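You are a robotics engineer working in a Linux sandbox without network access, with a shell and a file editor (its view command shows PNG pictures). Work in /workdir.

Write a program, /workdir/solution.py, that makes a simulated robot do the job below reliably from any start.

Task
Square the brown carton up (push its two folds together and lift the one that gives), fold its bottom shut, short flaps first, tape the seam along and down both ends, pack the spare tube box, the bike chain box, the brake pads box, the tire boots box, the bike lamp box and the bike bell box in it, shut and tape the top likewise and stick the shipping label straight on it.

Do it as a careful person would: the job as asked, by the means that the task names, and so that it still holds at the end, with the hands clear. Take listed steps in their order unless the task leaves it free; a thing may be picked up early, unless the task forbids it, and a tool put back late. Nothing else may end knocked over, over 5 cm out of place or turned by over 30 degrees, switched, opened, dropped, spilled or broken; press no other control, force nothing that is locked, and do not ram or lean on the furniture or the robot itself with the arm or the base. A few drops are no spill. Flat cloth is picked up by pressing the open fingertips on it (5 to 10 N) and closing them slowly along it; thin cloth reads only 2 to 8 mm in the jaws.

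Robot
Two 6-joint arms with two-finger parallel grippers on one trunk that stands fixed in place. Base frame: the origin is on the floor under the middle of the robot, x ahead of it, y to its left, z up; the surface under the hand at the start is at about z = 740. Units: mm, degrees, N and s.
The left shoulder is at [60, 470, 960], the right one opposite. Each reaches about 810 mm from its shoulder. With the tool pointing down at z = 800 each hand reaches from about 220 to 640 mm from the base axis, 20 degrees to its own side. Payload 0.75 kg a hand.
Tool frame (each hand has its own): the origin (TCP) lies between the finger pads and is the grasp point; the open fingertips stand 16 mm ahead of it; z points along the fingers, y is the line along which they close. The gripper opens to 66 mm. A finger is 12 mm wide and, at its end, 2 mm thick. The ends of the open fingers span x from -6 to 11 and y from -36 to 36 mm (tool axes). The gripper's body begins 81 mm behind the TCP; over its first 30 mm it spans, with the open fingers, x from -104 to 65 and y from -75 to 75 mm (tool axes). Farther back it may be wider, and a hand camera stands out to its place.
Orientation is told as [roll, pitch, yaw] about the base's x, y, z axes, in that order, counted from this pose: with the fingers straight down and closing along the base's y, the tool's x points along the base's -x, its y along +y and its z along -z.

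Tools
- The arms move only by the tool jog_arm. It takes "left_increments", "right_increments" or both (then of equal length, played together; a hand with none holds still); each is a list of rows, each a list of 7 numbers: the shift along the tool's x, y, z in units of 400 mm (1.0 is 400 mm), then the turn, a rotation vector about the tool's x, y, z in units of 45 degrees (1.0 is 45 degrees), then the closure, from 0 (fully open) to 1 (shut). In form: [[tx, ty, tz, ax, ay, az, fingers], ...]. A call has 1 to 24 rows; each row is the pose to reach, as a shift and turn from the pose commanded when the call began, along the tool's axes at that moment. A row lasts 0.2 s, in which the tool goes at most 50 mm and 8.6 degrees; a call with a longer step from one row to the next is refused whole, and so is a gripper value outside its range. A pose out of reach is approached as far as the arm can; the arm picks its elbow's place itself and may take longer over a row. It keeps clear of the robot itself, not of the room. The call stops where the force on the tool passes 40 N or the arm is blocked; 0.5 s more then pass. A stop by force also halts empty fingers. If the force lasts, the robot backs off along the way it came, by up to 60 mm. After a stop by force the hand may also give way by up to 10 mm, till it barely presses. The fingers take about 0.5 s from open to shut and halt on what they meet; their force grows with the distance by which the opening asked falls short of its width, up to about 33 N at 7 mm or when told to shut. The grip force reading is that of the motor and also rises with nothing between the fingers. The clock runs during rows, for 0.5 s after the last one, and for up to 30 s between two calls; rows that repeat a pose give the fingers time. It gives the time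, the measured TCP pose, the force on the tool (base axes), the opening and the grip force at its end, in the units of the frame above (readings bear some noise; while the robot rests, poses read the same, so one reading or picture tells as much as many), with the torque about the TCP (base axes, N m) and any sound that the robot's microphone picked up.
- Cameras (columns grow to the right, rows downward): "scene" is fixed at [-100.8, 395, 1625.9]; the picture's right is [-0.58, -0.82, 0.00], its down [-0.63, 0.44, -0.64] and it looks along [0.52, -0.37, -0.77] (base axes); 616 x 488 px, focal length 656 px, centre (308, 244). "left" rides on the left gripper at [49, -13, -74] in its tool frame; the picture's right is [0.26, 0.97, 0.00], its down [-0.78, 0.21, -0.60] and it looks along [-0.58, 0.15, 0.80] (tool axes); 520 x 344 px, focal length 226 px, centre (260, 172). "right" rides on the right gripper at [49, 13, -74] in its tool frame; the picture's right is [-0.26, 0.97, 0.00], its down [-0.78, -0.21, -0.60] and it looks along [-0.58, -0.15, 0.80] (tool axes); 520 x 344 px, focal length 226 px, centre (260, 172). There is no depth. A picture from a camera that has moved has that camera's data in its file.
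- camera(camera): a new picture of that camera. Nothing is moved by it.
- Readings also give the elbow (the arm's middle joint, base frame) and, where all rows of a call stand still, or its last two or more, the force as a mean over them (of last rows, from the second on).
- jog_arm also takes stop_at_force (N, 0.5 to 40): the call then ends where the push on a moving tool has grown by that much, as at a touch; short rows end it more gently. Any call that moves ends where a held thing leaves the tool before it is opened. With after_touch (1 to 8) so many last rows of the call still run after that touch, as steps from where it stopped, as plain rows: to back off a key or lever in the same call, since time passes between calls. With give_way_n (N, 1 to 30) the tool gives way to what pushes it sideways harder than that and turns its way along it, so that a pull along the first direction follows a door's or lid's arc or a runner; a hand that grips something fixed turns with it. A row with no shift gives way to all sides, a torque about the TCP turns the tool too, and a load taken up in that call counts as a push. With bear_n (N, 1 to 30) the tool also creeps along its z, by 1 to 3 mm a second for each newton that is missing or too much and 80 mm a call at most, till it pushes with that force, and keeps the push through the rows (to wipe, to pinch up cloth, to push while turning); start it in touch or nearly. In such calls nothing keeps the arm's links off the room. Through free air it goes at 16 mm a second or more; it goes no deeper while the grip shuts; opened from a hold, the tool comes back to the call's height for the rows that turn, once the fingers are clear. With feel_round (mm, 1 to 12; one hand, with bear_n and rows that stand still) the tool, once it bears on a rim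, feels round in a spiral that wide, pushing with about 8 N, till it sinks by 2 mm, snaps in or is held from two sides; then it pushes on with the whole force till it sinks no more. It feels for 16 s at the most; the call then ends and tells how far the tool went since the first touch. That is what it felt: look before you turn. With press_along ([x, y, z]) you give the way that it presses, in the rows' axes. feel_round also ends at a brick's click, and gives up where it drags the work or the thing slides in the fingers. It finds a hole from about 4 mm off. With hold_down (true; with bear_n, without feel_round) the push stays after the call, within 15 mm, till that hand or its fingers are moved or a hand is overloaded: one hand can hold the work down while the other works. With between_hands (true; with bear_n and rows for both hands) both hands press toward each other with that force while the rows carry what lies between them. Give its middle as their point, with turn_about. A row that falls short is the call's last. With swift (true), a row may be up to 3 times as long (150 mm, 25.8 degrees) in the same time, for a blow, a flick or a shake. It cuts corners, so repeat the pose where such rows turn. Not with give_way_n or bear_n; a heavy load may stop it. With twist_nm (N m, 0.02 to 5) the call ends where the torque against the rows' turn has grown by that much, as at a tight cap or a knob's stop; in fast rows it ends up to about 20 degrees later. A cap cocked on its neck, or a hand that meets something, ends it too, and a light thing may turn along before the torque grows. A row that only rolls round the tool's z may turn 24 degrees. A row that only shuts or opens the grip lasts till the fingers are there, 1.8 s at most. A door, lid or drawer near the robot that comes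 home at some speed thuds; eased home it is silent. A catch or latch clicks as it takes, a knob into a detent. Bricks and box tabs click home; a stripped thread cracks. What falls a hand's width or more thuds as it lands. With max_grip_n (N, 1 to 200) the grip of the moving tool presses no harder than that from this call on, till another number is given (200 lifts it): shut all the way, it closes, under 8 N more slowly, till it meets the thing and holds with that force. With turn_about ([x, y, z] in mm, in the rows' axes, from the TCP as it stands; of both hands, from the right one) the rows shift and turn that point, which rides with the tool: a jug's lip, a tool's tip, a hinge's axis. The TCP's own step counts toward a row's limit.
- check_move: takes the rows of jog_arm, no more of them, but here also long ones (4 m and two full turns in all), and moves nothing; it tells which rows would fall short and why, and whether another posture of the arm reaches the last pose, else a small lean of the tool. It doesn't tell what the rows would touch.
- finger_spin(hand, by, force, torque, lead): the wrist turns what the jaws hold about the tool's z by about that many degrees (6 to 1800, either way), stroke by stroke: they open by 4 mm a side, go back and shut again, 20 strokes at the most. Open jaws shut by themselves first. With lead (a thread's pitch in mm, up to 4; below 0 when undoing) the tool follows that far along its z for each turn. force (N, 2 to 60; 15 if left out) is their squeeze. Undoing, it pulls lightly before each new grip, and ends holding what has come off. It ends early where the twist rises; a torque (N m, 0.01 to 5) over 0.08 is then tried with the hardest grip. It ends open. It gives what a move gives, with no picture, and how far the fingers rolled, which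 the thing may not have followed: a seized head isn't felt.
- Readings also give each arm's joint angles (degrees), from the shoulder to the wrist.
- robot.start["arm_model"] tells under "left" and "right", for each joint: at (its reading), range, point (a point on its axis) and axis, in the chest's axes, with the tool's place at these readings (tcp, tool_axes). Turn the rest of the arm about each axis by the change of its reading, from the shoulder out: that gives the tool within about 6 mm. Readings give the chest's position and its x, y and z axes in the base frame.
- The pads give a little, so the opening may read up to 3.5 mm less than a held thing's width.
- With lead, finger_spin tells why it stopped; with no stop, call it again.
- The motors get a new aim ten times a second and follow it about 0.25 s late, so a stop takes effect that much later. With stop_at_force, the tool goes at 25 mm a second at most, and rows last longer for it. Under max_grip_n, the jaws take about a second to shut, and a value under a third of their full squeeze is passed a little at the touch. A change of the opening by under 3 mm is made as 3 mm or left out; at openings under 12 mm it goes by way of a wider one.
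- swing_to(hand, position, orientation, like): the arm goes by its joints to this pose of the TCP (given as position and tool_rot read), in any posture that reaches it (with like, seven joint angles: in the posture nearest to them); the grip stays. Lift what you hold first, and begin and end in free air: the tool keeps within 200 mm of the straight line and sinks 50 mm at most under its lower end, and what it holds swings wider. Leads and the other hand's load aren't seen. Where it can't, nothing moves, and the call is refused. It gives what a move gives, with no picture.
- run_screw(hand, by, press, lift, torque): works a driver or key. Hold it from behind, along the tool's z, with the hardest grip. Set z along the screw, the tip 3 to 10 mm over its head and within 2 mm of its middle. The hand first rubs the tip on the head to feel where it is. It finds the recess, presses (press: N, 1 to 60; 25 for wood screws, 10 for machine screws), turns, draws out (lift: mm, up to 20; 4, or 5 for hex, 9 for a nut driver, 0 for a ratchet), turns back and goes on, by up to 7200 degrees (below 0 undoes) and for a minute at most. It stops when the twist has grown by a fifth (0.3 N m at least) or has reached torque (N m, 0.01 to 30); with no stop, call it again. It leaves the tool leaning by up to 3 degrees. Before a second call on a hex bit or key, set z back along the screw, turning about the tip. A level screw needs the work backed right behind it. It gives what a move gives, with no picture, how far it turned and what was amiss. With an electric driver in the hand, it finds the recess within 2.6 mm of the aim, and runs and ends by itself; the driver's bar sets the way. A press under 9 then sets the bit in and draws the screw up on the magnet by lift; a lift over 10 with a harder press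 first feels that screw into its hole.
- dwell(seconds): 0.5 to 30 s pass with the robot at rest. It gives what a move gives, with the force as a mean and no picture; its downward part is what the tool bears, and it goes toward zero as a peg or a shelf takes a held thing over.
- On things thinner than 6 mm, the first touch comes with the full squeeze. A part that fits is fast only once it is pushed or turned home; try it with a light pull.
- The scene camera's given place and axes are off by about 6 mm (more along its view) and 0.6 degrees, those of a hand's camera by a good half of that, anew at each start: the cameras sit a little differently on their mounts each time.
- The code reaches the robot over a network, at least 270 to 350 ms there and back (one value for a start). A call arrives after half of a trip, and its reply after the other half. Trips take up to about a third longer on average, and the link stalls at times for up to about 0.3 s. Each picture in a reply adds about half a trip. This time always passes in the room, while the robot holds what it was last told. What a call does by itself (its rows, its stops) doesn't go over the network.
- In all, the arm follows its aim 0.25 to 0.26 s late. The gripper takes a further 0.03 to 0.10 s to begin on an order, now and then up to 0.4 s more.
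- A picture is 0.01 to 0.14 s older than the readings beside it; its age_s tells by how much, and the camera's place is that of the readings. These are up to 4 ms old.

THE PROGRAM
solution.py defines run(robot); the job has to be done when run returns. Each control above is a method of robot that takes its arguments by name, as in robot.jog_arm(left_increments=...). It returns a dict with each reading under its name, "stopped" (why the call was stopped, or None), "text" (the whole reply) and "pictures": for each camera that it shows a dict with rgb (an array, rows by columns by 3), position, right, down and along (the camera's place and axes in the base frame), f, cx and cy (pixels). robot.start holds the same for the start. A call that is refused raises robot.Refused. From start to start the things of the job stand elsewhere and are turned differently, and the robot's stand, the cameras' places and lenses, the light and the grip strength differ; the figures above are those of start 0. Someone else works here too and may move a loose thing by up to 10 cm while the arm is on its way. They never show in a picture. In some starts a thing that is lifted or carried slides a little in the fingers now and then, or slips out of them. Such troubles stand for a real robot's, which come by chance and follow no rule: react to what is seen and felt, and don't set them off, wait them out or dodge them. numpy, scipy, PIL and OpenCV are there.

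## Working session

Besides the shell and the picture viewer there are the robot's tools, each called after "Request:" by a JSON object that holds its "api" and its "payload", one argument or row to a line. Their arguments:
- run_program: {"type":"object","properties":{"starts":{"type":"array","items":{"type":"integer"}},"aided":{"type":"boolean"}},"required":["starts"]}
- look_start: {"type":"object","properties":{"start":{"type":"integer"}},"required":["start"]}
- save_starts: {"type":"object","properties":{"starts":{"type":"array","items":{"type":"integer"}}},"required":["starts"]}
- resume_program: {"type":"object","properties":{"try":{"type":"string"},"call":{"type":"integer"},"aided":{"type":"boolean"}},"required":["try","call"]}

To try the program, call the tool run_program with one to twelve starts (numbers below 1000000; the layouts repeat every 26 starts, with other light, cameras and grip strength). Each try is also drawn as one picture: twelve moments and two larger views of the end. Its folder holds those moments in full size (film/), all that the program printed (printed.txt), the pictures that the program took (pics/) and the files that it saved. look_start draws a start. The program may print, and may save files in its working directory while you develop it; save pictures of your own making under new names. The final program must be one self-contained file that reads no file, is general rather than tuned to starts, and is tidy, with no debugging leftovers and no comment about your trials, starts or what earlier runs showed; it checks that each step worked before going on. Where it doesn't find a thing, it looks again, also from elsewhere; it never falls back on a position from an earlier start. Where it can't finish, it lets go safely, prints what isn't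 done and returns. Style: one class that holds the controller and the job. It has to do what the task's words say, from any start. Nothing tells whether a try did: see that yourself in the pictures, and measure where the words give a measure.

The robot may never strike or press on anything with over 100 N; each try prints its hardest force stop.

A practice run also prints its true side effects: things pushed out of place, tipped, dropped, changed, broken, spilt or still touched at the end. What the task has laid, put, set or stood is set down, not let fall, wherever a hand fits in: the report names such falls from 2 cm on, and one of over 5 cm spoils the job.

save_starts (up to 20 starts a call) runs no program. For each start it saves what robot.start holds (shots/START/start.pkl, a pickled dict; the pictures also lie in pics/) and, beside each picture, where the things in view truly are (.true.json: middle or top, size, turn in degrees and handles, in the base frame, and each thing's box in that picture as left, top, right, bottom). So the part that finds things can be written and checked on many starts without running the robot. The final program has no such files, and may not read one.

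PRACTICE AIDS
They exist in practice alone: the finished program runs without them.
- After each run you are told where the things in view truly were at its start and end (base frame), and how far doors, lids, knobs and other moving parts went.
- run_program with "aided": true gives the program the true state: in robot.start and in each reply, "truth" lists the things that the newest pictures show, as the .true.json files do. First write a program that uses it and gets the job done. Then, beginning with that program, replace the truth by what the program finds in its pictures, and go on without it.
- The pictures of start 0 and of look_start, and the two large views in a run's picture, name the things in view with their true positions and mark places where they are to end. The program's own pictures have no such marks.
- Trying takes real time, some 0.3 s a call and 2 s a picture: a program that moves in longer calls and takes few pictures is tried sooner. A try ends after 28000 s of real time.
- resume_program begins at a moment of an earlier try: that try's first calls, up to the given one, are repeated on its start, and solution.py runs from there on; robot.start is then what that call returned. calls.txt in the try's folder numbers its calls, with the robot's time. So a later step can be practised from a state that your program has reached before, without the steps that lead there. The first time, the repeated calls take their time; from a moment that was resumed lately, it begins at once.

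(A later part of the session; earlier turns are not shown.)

```bash
cd /workdir && ls && cat build.sh && wc -l src/*.py && cat src/p0_head.py
```

```text
__pycache__
body.pkl
build.sh
cal.pkl
calfit.py
calfit2.py
ctl.py
dev.py
devjob.py
e_cal.py
e_flap.py
e_gun.py
e_hold.py
e_long.py
e_sag.py
e_shape.py
e_sq.py
e_sq2.py
e_sq3.py
e_sq4.py
e_tape.py
e_tape2.py
e_turn.py
e_yaw.py
geo.py
job.py
kin.py
last.sh
lay
mock.py
mock2.py
mont.py
ortho.py
pics
rep.py
runs
s_gun.py
s_mock.py
s_tape.py
s_views.py
s_views2.py
s_views3.py
sagfit.py
shots
solution.py
src
start0
stiff.py
t1.py
t10.py
t11.py
t12.py
t13.py
t14.py
t15.py
t2.py
t3.py
t4.py
t5.py
t6.py
t7.py
t8.py
t9.py
up.py
v
x.py
x_keep.py
x_label.py
x_top.py
#!/bin/bash
cd /workdir; cat src/p0_head.py src/p0b_pic.py src/p1_ctl.py src/p2_see.py src/p3_job.py > job.py; python3 -m pyflakes job.py 2>/dev/null; python3 -c "import job"
  380 src/p0_head.py
  179 src/p0b_pic.py
  279 src/p1_ctl.py
  228 src/p2_see.py
  569 src/p3_job.py
 1635 total
"""Erects a carton, tapes its bottom, packs six boxes, tapes its top and labels it.

Poses are 4 x 4 matrices in the base frame (mm), angles are in degrees. The carton's pose is that of the middle of
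its upper rim, with y along the seam and z out of the opening.
"""
import contextlib
import functools
import itertools
import math
from types import SimpleNamespace

import cv2
import numpy as np
from numpy.linalg import inv, norm
from scipy.ndimage import binary_closing, binary_erosion, binary_opening, correlate1d
from scipy.optimize import least_squares
from scipy.spatial.transform import Rotation

X, Y, Z = np.eye(3)
HANDS = ('left', 'right')
SIDE = {'left': 1, 'right': -1}
DOWN = np.diag([-1.0, 1.0, -1.0])
TABLE = 740.0

# The arms: joint ranges, and how their joints sag, stick and yield (degrees per N m; degrees; degrees per N m).
RANGE = np.array([[-175, 175], [-104, 70], [2, 178], [-175, 175], [-105, 126], [-175, 175.0]])
SAG = np.array([0, 0.14, 0.12, 0.9, 0.55, 3])
PLAY = np.array([0.15, 0.72, 0.4, 0.25, 0.27, 0.25])
YIELD = np.array([0.87, 0.25, 0.2, 0.8, 0.3, 3])
TIP = np.array([4, 0, 16.0])

# The carton: half its outer width and length, the walls' height, the flaps' depth.
HALF_W, HALF_L, WALL, FLAP = 83.0, 118.0, 101.0, 80.0
CARTON = ('walls', 'short flaps', 'long flaps')
# Squaring it up, stage by stage: the squeeze, how far it is opened, rocked up and slid, and the hands' tilts.
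SQUARING = ((6, 45), (3, 60, 0, 15, (29, 33)), (3, 75, 0, 40, (34, 42)), (3, 85, 0, 70, (45, 48)),
            (2, 92, 0, 80, (48, 50)), (2, 95, 8, 80, (52, 52)), (2, 100, 18, 70, (55, 55)), (2, 110, 25, 70, (55, 55)),
            (2, 120, 32, 70, (55, 55)), (2, 130, 38, 70, (55, 55)), (2, 140, 44, 70, (55, 55)))

# The tape gun as it lies on its side: x from the handle to the roller, y toward the tape's tail, z up.
ROLLER = np.array([141.5, -50.5, 0])
ROLLER_R = 12.0
GUN_Z = TABLE + 29
GRIP_X, GRIP_Z = -40.0, -4.0
TAB = 46.0

# The label: its length and width, and its height on the feeder. Its x points from its free end onto the feeder.
LABEL = (114.0, 76.0)
LABEL_Z = TABLE + 75

BOXES = {'spare tube box': (105, 50, 40), 'bike chain box': (100, 52, 24), 'brake pads box': (75, 45, 22),
         'tire boots box': (70, 40, 22), 'bike lamp box': (60, 45, 35), 'bike bell box': (55, 52, 38)}
BOX_PAINTS = dict(zip(BOXES, ('blue', 'red', 'yellow', 'green', 'orange', 'purple')))
# Where each box goes, in this order: across and along the carton, and what it stands on, from the rim. Flat boxes
# lie at the ends and the rest in the middle, so that the short flaps can swing far in.
STOWAGE = {'bike chain box': (14, 66, -96), 'brake pads box': (20, -64, -96), 'spare tube box': (8, 0, -99),
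           'bike bell box': (42, 0, -59), 'bike lamp box': (-23, 0, -59), 'tire boots box': (-28, 0, -24)}

# Colours in the plane of log(red / green) and log(blue / green): direction and its spread, least and most distance.
PAINTS = {'table': (-142, 24, 0.13, 0.37), 'card': (-60, 16, 0.25, 0.62), 'orange': (-58, 17, 0.6, 9),
          'red': (-5, 22, 0.3, 9), 'yellow': (-88, 12, 0.28, 9), 'green': (-135, 22, 0.42, 9), 'blue': (133, 24, 0.3, 9),
          'purple': (60, 22, 0.3, 9), 'white': (0, 181, 0, 0.12)}
CARD = ('card', 'orange')
TABLE_TINT, CARD_TINT, CASTS = (-0.19, -0.15), (0.19, -0.33), np.linspace(-0.2, 0.2, 41)

# The postures from which each arm looks over the table; they differ in every joint, to tell the joints' errors apart.
SURVEY = np.array([[43, 46, 41, 26, 99, 33], [78, 52, 34, -22, 97, 67], [21, -6, 147, -90, -49, 146],
                   [20, 24, 90, -125, -73, -123], [35, -11, 131, 32, 34, -55], [83, -7, 134, -78, 44, -93],
                   [52, 43, 47, -15, 76, -147], [34, 23, 64, -36, 74, -157], [29, 4, 88, -35, 94, -80.0]])
WATCH = np.array([4, -41, 124, 24, 68, -110.0])


# ---------------------------------------------------------------------------------------------------- geometry

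def cos_sin(angle):
    return math.cos(math.radians(angle)), math.sin(math.radians(angle))


def rx(angle):
    c, s = cos_sin(angle)
    return np.array([[1, 0, 0], [0, c, -s], [0, s, c]])


def ry(angle):
    c, s = cos_sin(angle)
    return np.array([[c, 0, s], [0, 1, 0], [-s, 0, c]])


def rz(angle):
    c, s = cos_sin(angle)
    return np.array([[c, -s, 0], [s, c, 0], [0, 0, 1]])


def rot(vector):
    return Rotation.from_rotvec(vector, degrees=True).as_matrix()


def rotvec(R):
    return Rotation.from_matrix(R).as_rotvec(degrees=True)


def wrap(angle, period=360):
    return (angle + period / 2) % period - period / 2


def unit(v):
    return np.asarray(v, float) / norm(v)


def cross(a, b):
    return np.array([a[1] * b[2] - a[2] * b[1], a[2] * b[0] - a[0] * b[2], a[0] * b[1] - a[1] * b[0]], float)


def axes(z, x):
    """The rotation with this z axis and its x axis as near to x as can be."""
    z = unit(z)
    y = unit(cross(z, x))
    return np.array([cross(y, z), y, z]).T


def pose(p, R=np.eye(3)):
    T = np.eye(4)
    T[:3, :3], T[:3, 3] = R, p
    return T


def place(T, points):
    return np.asarray(points, float) @ T[:3, :3].T + T[:3, 3]


def shift(T, by):
    return pose(T[:3, 3] + by, T[:3, :3])


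def turn(T, R, about):
    return pose(about + R @ (T[:3, 3] - about), R @ T[:3, :3])


def blend(A, B, u):
    R = A[:3, :3] @ rot(u * rotvec(A[:3, :3].T @ B[:3, :3]))
    return pose(A[:3, 3] + u * (B[:3, 3] - A[:3, 3]), R)


def stretch(A, B, speed, rate):
    """In how many steps of at most speed mm and rate degrees A becomes B."""
    angle = math.degrees(math.acos(min(1, max(-1, ((A[:3, :3] * B[:3, :3]).sum() - 1) / 2))))
    return max(1, math.ceil(max(norm(B[:3, 3] - A[:3, 3]) / speed, angle / rate) - 1e-4))


def alike(A, B, mm, degrees):
    return stretch(A, B, mm, degrees) == 1


def between(A, B, n):
    return [blend(A, B, k / n) for k in range(1, n)] + [B]


def dense(path):
    return path[:1] + [T for A, B in zip(path, path[1:]) for T in between(A, B, stretch(A, B, 36, 12))]


def yaw_of(T):
    return math.degrees(math.atan2(T[1, 0], T[0, 0]))


def block(T, centre, size):
    """An obstacle: a cuboid with this centre and size in the frame T."""
    return T @ pose(centre), np.array(size) / 2


def distance(points, blocks):
    """The least distance from any point to any block; below 0 inside one."""
    least = 999.0
    for T, half in blocks:
        d = np.abs((points - T[:3, 3]) @ T[:3, :3]) - half
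        d = d[d.max(1) < least]
        if len(d):
            least = min(least, (norm(np.maximum(d, 0), axis=1) + np.minimum(d.max(1), 0)).min())
    return least


def shell(x, y, z, step=13):
    """Points all over a cuboid with these extents."""
    lines = [np.linspace(a, b, int((b - a) / step) + 2) for a, b in (x, y, z)]
    points = np.array(list(itertools.product(*lines)))
    return points[np.any([(points[:, i] == v[0]) | (points[:, i] == v[-1]) for i, v in enumerate(lines)], axis=0)]


# -------------------------------------------------------------------------------------------------------- arms

def chain(hand, q):
    """The tool's pose, and a point on and the direction of each joint's axis."""
    s = -SIDE[hand]
    shoulder = np.array([60, -470 * s, 960.0])
    R1 = rz(s * q[0])
    R3 = R1 @ ry(q[1] + q[2])
    R4 = R3 @ rz(s * q[3])
    R6 = R4 @ ry(q[4]) @ rz(s * q[5])
    elbow = shoulder + R1 @ ry(q[1]) @ [59.6, 0, 300]
    wrist = elbow + 300 * R3[:, 2]
    return (pose(wrist + 199.7 * R6[:, 2], R6), np.array([shoulder, shoulder, elbow, wrist, wrist, wrist]),
            np.array([s * Z, R1[:, 1], R1[:, 1], s * R3[:, 2], R4[:, 1], s * R6[:, 2]]))


def forward(hand, q):
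    return chain(hand, q)[0]


def inverse(hand, T):
    """Both postures of the wrist that reach T; none if it is too far."""
    s = -SIDE[hand]
    w = T[:3, 3] - 199.7 * T[:3, 2] - [60, -470 * s, 960]
    level, upper = math.hypot(w[0], w[1]), math.hypot(59.6, 300)
    reach = math.hypot(level, w[2])
    if not 60 < reach < upper + 299:
        return []
    deg = math.degrees
    crank, pan = deg(math.atan2(59.6, 300)), deg(math.atan2(w[1], w[0]))
    lift = deg(math.atan2(level, w[2]) - math.acos((upper ** 2 + reach ** 2 - 9e4) / (2 * upper * reach))) - crank
    bend = 180 - deg(math.acos((upper ** 2 + 9e4 - reach ** 2) / (600 * upper))) + crank
    M = (rz(pan) @ ry(lift + bend)).T @ T[:3, :3]
    roll, spin = s * deg(math.atan2(M[1, 2], M[0, 2])), s * deg(math.atan2(M[2, 1], -M[2, 0]))
    pitch = deg(math.acos(min(1, max(-1, M[2, 2]))))
    return [np.array([s * pan, lift, bend, roll, pitch, spin]),
            np.array([s * pan, lift, bend, wrap(roll + 180), -pitch, wrap(spin + 180)])]


def trace(hand, path, q):
    """The joint angles along a path that is begun near q; None if it leaves the arm's reach."""
    angles = []
    for T in path:
        postures = [q + wrap(p - q) for p in inverse(hand, T)]
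        if not postures:
            return None
        q = min(postures, key=lambda p: np.abs(p - q).sum())
        angles.append(q)
    return np.array(angles)


def nudged(hand, q, by):
    """The posture nearest to q with the tool shifted, and free to turn a little."""
    goal = forward(hand, q)[:3, 3] + by
    return least_squares(lambda p: np.r_[forward(hand, p)[:3, 3] - goal, (p - q) / 3], q).x


def sweep(change):
    """About how far the hand's parts go (mm) with this change of the joints."""
    return norm(change * np.array([9, 9, 7, 3, 3.5, 2]))


def spare_range(angles):
    return np.minimum(angles - RANGE[:, 0], RANGE[:, 1] - angles).min()


def ease(angles):
    """How many degrees a path keeps from the joints' ends, a stretched elbow and a straight wrist."""
    step = np.abs(np.diff(angles, axis=0)).max(initial=0)
    return min(2 * spare_range(angles) - 4, angles[:, 2].min() - 18, np.abs(angles[:, 4]).min() - 5, 45 - step)


def torques(hand, q, forces):
    """The joints' torques (N m) from forces, each given with its point in the tool's frame."""
    T, points, directions = chain(hand, q)
    return sum(((np.cross(place(T, at) - points, force) * directions).sum(1) for force, at in forces), np.zeros(6)) / 1e3


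def own_weight(hand, q):
    T, points, directions = chain(hand, q)
    shoulder, _, elbow, wrist = points[:4]
    masses = ((0.8, shoulder + 0.7 * (elbow - shoulder), 1), (0.32, elbow + 0.35 * (wrist - elbow), 2),
              (0.41, elbow + 0.85 * (wrist - elbow), 3), (0.12, wrist, 4), (0.7, wrist + T[:3, :3] @ [-8, 0, 85], 5))
    return 9.81e-3 * sum(mass * (np.cross(centre - points, -Z) * directions).sum(1) * (np.arange(6) <= last)
                         for mass, centre, last in masses)


@functools.lru_cache(None)
def hand_shape(hand, gap, bare):
    """Points on a hand that is open by gap, without the last `bare` mm of its fingers."""
    camera = -13 * SIDE[hand]
    parts = [shell((-37, 30), (-75, 75), (-108, -81)), shell((43, 67), (camera - 12, camera + 12), (-97, -73)),
             shell((-125, -60), (-25, 25), (-145, -92)), shell((-35, 35), (-30, 30), (-200, -108), 24)]
    for z in np.arange(16 - bare, -82, -9):
        k = min(76, 16 - z) / 76
        parts.append([[x, s * y, z] for x in (-1 - 29 * k, 4 - 3 * k, 9 + 23 * k)
                      for y in (gap / 2 + 6.6 * k, gap / 2 + 2 + 32 * k) for s in (1, -1)])
    return np.vstack(parts)


def finger_parts(gap):
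    return [np.array([[x, side * (gap / 2 + y), z] for xs, ys, z in (((-1, 9), (0, 2), 16), ((-30, 32), (6, 34), -60))
                      for x in xs for y in ys]) for side in (1, -1)]


def arm_blocks(hand, q):
    """An arm as an obstacle for the other one."""
    T, points, _ = chain(hand, q)
    shoulder, elbow, wrist = points[1:4]
    return [block(T, [0, 0, -32], [50, 90, 96]), block(T, [12, 0, -92], [110, 150, 36]),
            block(T, [-92, 0, -118], [66, 50, 54]), block(T, [0, 0, -165], [70, 64, 120]),
            block(pose((elbow + wrist) / 2, axes(wrist - elbow, Y + 0.01 * X)), [0, 0, 0], [60, 60, 300]),
            block(pose((shoulder + elbow) / 2, axes(elbow - shoulder, Y + 0.01 * X)), [0, 0, 0], [90, 90, 340])]


def tip_at(point, R):
    return pose(point - R @ TIP, R)


def touching(point, normal, R, off=0):
    """Shut fingers, turned by R, that touch a face with this outward normal at point (or stand off it)."""
    across = np.abs(R.T @ normal)
    return tip_at(point + normal * (off + 5 * across[0] + 2 * across[1]), R)


def chisel(toward, tilt, flip):
    """Fingers that lean by tilt toward a level direction and close in that plane."""
    c, s = cos_sin(tilt)
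    return axes(unit(toward) * s - Z * c, flip * cross(Z, toward))


def fork(toward, tilt, flip=1):
    """Fingers that lean likewise but close level; with flip 1 the camera is on their underside."""
    c, s = cos_sin(tilt)
    return axes(unit(toward) * s - Z * c, flip * (-unit(toward) * c - Z * s))


# --------------------------------------------------------------------------------------------------- the carton

def flap_frame(carton, out, angle):
    """On the hinge of the flap on the side `out`: x along the flap, z out of its outer face. 90 is shut."""
    c, s = cos_sin(angle)
    hinge = out * (HALF_W - 1.5) if abs(out[0]) > 0.5 else out * (HALF_L - 1.5) - 3.5 * Z
    return carton @ pose(hinge, axes(out * c + Z * s, Z * c - out * s))


def flap_block(carton, out, angle):
    return block(flap_frame(carton, out, angle), [FLAP / 2, 0, 0], [FLAP, 232 if abs(out[0]) > 0.5 else 160, 3])


def wall_blocks(carton, depth):
    return [block(flap_frame(carton, out, 0), [-depth / 2, 0, 0], [depth, 236 if abs(out[0]) > 0.5 else 166, 3])
            for out in (X, -X, Y, -Y)]


def on_folds(flat, opened, rocked=0, slid=0, tilts=(29, 26), off=0):
    """Both hands on the folds of the flat carton once it is opened by that angle, rocked up and slid to the right."""
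    (c, s), along = cos_sin(opened), flat[:3, 1]
    base = flat @ pose([0, -115 - slid, 3.4], rx(rocked))
    return {'left': tip_at(place(base, [0, 232 + off, -3.4]), chisel(-along, tilts[0], -1)),
            'right': tip_at(place(base, [0, -160 * c - 2 - off, 160 * s + 0.5]), chisel(along, tilts[1], 1))}


def on_wall(carton, out, depth, swing, flip, off=0, along=0):
    """Shut fingers on the wall `out`, at a lean where they grip; swing turns the lean away from the carton's -z."""
    c, s = cos_sin(swing)
    lean = -Z * c + cross(out, Z) * s
    R = rot(47 * cross(lean, out)) @ axes(-out, flip * cross(out, lean))
    half = HALF_W if abs(out[0]) > 0.5 else HALF_L
    return carton @ touching(out * half - Z * depth + cross(Z, out) * along, out, R, off)


# ------------------------------------------------------------------------------------------------- the tape gun

def gun_grip(lean, x, z, skew=0):
    """The hand on the gun's handle, in the gun's frame."""
    c, s = cos_sin(lean)
    return pose([x, -16.5, z], rz(skew) @ axes([s, 0, -c], X))


def gun_pose(roller, travel, nod):
    """The gun with its roller at that point; nod below 0 leans its handle into the level direction of travel."""
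    c, s = cos_sin(nod)
    R = axes(cross(Z, travel), -Z * c + travel * s)
    return pose(roller - R @ ROLLER, R)


def gun_blocks(gun):
    roll = [block(gun @ pose([35.5, 10, -2], rz(angle)), [0, 0, 0], [102, 54, 54]) for angle in (0, 60, 120)]
    return [block(gun, [-88, -16.5, 0], [130, 22, 32]), block(gun, [120, -32, -2], [68, 62, 54]), *roll]
```

```bash
cd /workdir && cat src/p1_ctl.py
```

```text
class Packer:
    """The controller of both arms, their eyes, and the job."""

    def __init__(self, robot):
        self.robot = robot
        self.reading = robot.start
        self.sounds = []
        self.arms = {h: SimpleNamespace(offset=np.zeros(6), q=self.joints(h), sent=self.read_pose(h), play=np.zeros(6),
                                        grip=0.0, push=np.zeros(3), contact=TIP, load=None, cargo=None)
                     for h in HANDS}
        self.things = {'table': [block(np.eye(4), [500, 0, TABLE - 50], [2000, 2000, 100])],
                       'platform': [block(np.eye(4), [0, 0, 735], [350, 1200, 204])]}
        self.mounts, self.casts = {camera: np.zeros(6) for camera in (*HANDS, 'scene')}, {}
        self.boxes = {}
        self.flat = self.carton = self.gun = self.label = self.held = None

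    # ---------------------------------------------------------------------------------------------- controller

    def call(self, name, **arguments):
        reply = getattr(self.robot, name)(**arguments)
        if 'left_position' in reply:
            self.reading = reply
        if reply.get('heard'):
            self.sounds.append(str(reply['heard']))
        return reply

    def wait(self, seconds):
        self.call('dwell', seconds=seconds)

    def joints(self, hand):
        return np.delete(self.reading[hand + '_joint angles'], 2)

    def read_pose(self, hand):
        R = Rotation.from_euler('xyz', self.reading[hand + '_tool_rot'], degrees=True).as_matrix()
        return pose(self.reading[hand + '_position'], R @ DOWN)

    def gap(self, hand):
        return self.reading[hand + '_finger_gap']

    def where(self, hand):
        """Where the tool truly is."""
        q = self.joints(hand)
        return forward(hand, q + self.arms[hand].offset) @ inv(forward(hand, q)) @ self.read_pose(hand)

    def aim(self, hand):
        """Where the tool is meant to be."""
        return forward(hand, self.arms[hand].q)

    def order(self, hand, q, play, push):
        """The joint angles to ask for, so that the soft arm comes to q and pushes with that force."""
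        arm = self.arms[hand]
        forces = [(push, arm.contact)] + ([(9.81 * arm.load[0] * Z, arm.load[1])] if arm.load else [])
        return q - arm.offset - SAG * own_weight(hand, q) + PLAY * play + YIELD * torques(hand, q, forces)

    def go(self, paths=None, speed=30, rate=6, push=None, grip=None, rows=1, hold=0, **options):
        """Moves the hands together along their paths, at most speed mm and rate degrees a row.

        push gives the force that a hand is to reach on the way, grip its closure. A stop raises an error, unless
        stop_at_force asks for it; then the result is True.
        """
        paths = {h: list(p) if isinstance(p, list) else [p] for h, p in (paths or {}).items()}
        push, grip = push or {}, grip or {}
        for hand in (*push, *grip):
            paths.setdefault(hand, [self.aim(hand)])
        legs = max(map(len, paths.values()))
        paths = {h: [self.aim(h)] + p + p[-1:] * (legs - len(p)) for h, p in paths.items()}
        poses = {h: [] for h in paths}
        for i in range(legs):
            ends = [p[i:i + 2] for p in paths.values()]
            n = max(rows, *(stretch(A, B, speed, rate) for A, B in ends))
            for hand, (A, B) in zip(paths, ends):
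                poses[hand] += between(A, B, n)
        return self.follow({h: trace(h, p, self.arms[h].q) for h, p in poses.items()}, push, grip, hold, options)

    def set_grip(self, closure, *hands):
        """Opens or shuts empty fingers."""
        grip = {hand: closure for hand in hands or HANDS if self.arms[hand].grip != closure}
        if grip:
            self.go(grip=grip, hold=3)

    def bend(self, hand, q, speed=25):
        """Goes straight in the joints to q, easing in and out, at about speed mm a row."""
        start = self.arms[hand].q
        shares = (1 - np.cos(np.linspace(0, np.pi, math.ceil(sweep(q - start) / speed) + 3)[1:])) / 2
        self.follow({hand: start + np.outer(shares, q - start)}, {}, {}, 0, {})

    def follow(self, angles, push, grip, hold, options):
        steps = {h: self.steps(h, a, push.get(h), hold) for h, a in angles.items()}
        for i in reversed(range(max(map(len, steps.values())))):
            ends = {h: (s[i - 1][0] if i else self.arms[h].sent, s[i][0]) for h, s in steps.items()}
            n = max(stretch(A, B, 45, 8) for A, B in ends.values())
            for hand, some in steps.items():
                some[i:i + 1] = [(T, *some[i][1:]) for T in between(*ends[hand], n)]
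        for hand, closure in grip.items():
            self.arms[hand].grip = closure
        while any(steps.values()):
            if self.send({h: s[:24] for h, s in steps.items()}, options):
                return True
            steps = {h: s[24:] for h, s in steps.items()}
        return False

    def steps(self, hand, angles, push, hold):
        arm = self.arms[hand]
        if angles is None or spare_range(angles - arm.offset) < 0.5:
            raise RuntimeError(f'the {hand} arm cannot follow its path')
        change = 0 if push is None else push - arm.push
        steps, last, play = [], arm.q, arm.play
        for i, q in enumerate(angles):
            last, play = q, np.clip(play + (q - last) / 0.25, -1, 1)
            force = arm.push + change * (i + 1) / len(angles)
            steps.append((forward(hand, self.order(hand, q, play, force)), q, play, force))
        return steps + steps[-1:] * hold

    def send(self, steps, options):
        increments = {}
        for hand, some in steps.items():
            arm = self.arms[hand]
            moves = [inv(arm.sent) @ step[0] for step in some]
            increments[hand + '_increments'] = [
                [*map(float, M[:3, 3] / 400), *map(float, rotvec(M[:3, :3]) / 45), float(arm.grip)] for M in moves]
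        reply = self.call('jog_arm', **increments, **options)
        for hand, some in steps.items():
            arm = self.arms[hand]
            arm.sent, arm.q, arm.play, arm.push = some[-1]
        if reply['stopped'] or any('out of reach' in key for key in reply):
            short = max(norm(self.where(hand)[:3, 3] - self.aim(hand)[:3, 3]) for hand in steps)
            for hand in steps:
                arm = self.arms[hand]
                arm.sent, arm.q, arm.push = self.read_pose(hand), self.joints(hand) + arm.offset, np.zeros(3)
            if 'stop_at_force' not in options and (reply['stopped'] or short > 20):
                raise RuntimeError(f"a move was cut short ({reply['stopped'] or 'out of reach'})")
        return bool(reply['stopped'])

    def swing(self, hand, q):
        """Goes straight in the joints to q in short swings; unlike rows, these can pass a straight wrist."""
        arm = self.arms[hand]
        arm.play, arm.push = np.clip(arm.play + (q - arm.q) / 0.25, -1, 1), np.zeros(3)
        for goal in np.linspace(arm.q, q, math.ceil(sweep(q - arm.q) / 90) + 1)[1:]:
            asked = self.order(hand, goal, arm.play, arm.push)
            T = forward(hand, asked)
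            angles = Rotation.from_matrix(T[:3, :3] @ DOWN).as_euler('xyz', degrees=True)
            try:
                reply = self.call('swing_to', hand=hand, position=T[:3, 3].tolist(), orientation=angles.tolist(),
                                  like=np.insert(asked, 2, 0).tolist())
            except self.robot.Refused:
                self.bend(hand, goal, 8)
                continue
            arm.sent, arm.q = T, goal
            if reply['stopped']:
                arm.sent, arm.q = self.read_pose(hand), self.joints(hand) + arm.offset
                raise RuntimeError(f"a swing was cut short ({reply['stopped']})")

    # ------------------------------------------------------------------------------------------------ planning

    def world(self, *without):
        return [b for name, blocks in self.things.items() if name not in without for b in blocks]

    def other_arm(self, hand):
        other = HANDS[hand == 'left']
        held = gun_blocks(self.aim(other) @ self.held) if other == 'right' and self.held is not None else []
        return arm_blocks(other, self.arms[other].q) + held

    def room(self, hand, q, blocks, gap=0, bare=0):
        """How far the hand, its cargo and the forearm keep from the blocks."""
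        T, points, _ = chain(hand, q)
        shape, cargo = hand_shape(hand, gap, bare), self.arms[hand].cargo
        if cargo is not None:
            shape = np.vstack([shape, cargo])
        near = [b for b in blocks if distance(place(T, [[0, 0, -80]]), [b]) < 300]
        return min(distance(place(T, shape), near), distance(np.linspace(points[2], points[3], 8), blocks) - 32)

    def plan(self, hand, ways, blocks, gap=0, bare=25, here=False, enough=20, least=0):
        """Of the ways ({key: path}) the one with most ease and room: its key, path, first posture and score."""
        arm, options = self.arms[hand], []
        for key, path in ways.items():
            poses = dense(path)
            for q in [arm.q] if here else inverse(hand, path[0]):
                angles = trace(hand, poses, q)
                spare = least if angles is None else ease(angles - arm.offset)
                if spare > least:
                    options.append((min(spare, enough) + spare / 50 - np.abs(angles[0] - arm.q).sum() / 300, key, angles))
        best = None
        for bound, key, angles in sorted(options, key=lambda option: -option[0]):
            if best and bound < best.score:
                break
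            score = bound
            for q in angles[::-1]:
                score = min(score, 1.5 * self.room(hand, q, blocks, gap, bare) + bound / 50)
                if score < (best.score if best else least - 3):
                    break
            else:
                best = SimpleNamespace(key=key, path=ways[key], q=angles[0], score=score)
        if not best:
            raise RuntimeError(f'the {hand} arm finds no free way')
        return best

    def route(self, hand, start, goal):
        """Postures between which the arm can swing straight from start to goal, well clear of all things."""
        blocks, gap = self.world() + self.other_arm(hand), 10 * round(self.gap(hand) / 10)
        ends = [(p, self.room(hand, p, blocks, gap)) for p in (start, goal)]
        chance = np.random.default_rng(0)

        @functools.lru_cache(None)
        def free(a, b, wanted):
            return all(self.room(hand, p, blocks, gap) > min(wanted, *(room - 3 + sweep(p - q) / 12 for q, room in ends))
                       for p in np.linspace(a, b, math.ceil(sweep(np.subtract(b, a)) / 35) + 2))

        def exits(q, wanted):
            back = -forward(hand, q)[:3, 2]
            firsts = [[q]] + [[q, nudged(hand, q, by)] for by in (90 * Z, 70 * back, 50 * (back + Z))]
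            changes = [[-out, -by, -by / 4, 0, 0, 0] for by, out in ((12, 0), (25, 0), (25, 20), (40, 0), (50, 30))]
            changes += list(chance.normal([-5, -25, -5, 0, 0, 0], [20, 15, 15, 30, 30, 30], (6, 6)))
            ways = firsts + [way + [way[-1] + change] for way in firsts for change in changes]
            ways = [[tuple(np.clip(p, RANGE[:, 0] + 8, RANGE[:, 1] - 8)) if i else tuple(p) for i, p in enumerate(way)]
                    for way in ways]
            return [way for way in ways if all(free(a, b, wanted) for a, b in zip(way, way[1:]))]

        for wanted in (25, 12, 12):
            if free(tuple(start), tuple(goal), wanted):
                return [goal]
            routes = [out + back[::-1] for out, back in itertools.product(exits(start, wanted), exits(goal, wanted))]
            for stops in sorted(routes, key=lambda r: sum(map(sweep, np.diff(r, axis=0))) + 60 * len(r))[:600]:
                if all(free(a, b, wanted) for a, b in zip(stops, stops[1:])):
                    return np.array(stops[1:])
        raise RuntimeError(f'the {hand} arm finds no way through the air')

    def travel(self, hand, q):
        """Brings the arm through free air to the posture q."""
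        arm = self.arms[hand]
        if sweep(q - arm.q) < 1:
            return
        for stop in self.route(hand, arm.q, q):
            line = np.linspace(arm.q, stop, 60)
            for straight, part in itertools.groupby(line, lambda p: abs(p[4] - arm.offset[4]) < 10):
                (self.swing if straight else self.bend)(hand, list(part)[-1])

    def park(self, *hands):
        """Takes the hands aside, where they watch the middle of the table, and opens them."""
        for hand in hands or HANDS:
            self.travel(hand, WATCH)
        self.set_grip(0, *hands)

    def face(self, hand, point, sights, far):
        """A shot of a point along one of the lines of sight, past the hand's open fingers."""
        gaze, ways = axes([-0.33, 0.09 * SIDE[hand], 0.94], X), {}
        for (i, sight), roll in itertools.product(enumerate(sights), range(0, 360, 20)):
            R = axes(sight, X + 0.01 * Y) @ rz(roll) @ gaze.T
            ways[i, roll] = [pose(point - far * unit(sight) - R @ [49, -13 * SIDE[hand], -74], R)]
        plan = self.plan(hand, ways, self.world() + self.other_arm(hand), 66, 0, enough=30, least=8)
        self.set_grip(0, hand)
        self.travel(hand, plan.q)
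        return self.shoot(hand)

    def both(self, plans):
        """Brings both hands to the start of their plans; where one is in the other's way, it goes first."""
        for order in (HANDS, HANDS[::-1]):
            first, second = order
            if self.room(first, plans[first].q, self.other_arm(first)) > 30:
                break
        else:
            self.park(second)
        self.travel(first, plans[first].q)
        self.travel(second, plans[second].q)


    def retreat(self):
        """Stops pushing, and draws both hands clear."""
        self.go(push={hand: np.zeros(3) for hand in HANDS}, rows=3)
        self.park()

    def attempt(self, step, *arguments, tries=3):
        """Does a step; if it goes wrong, begins it again with the hands drawn back."""
        for _ in range(tries - 1):
            try:
                return step(*arguments)
            except RuntimeError as trouble:
                print(f'Trying again, since {trouble}.')
                self.retreat()
        return step(*arguments)
```

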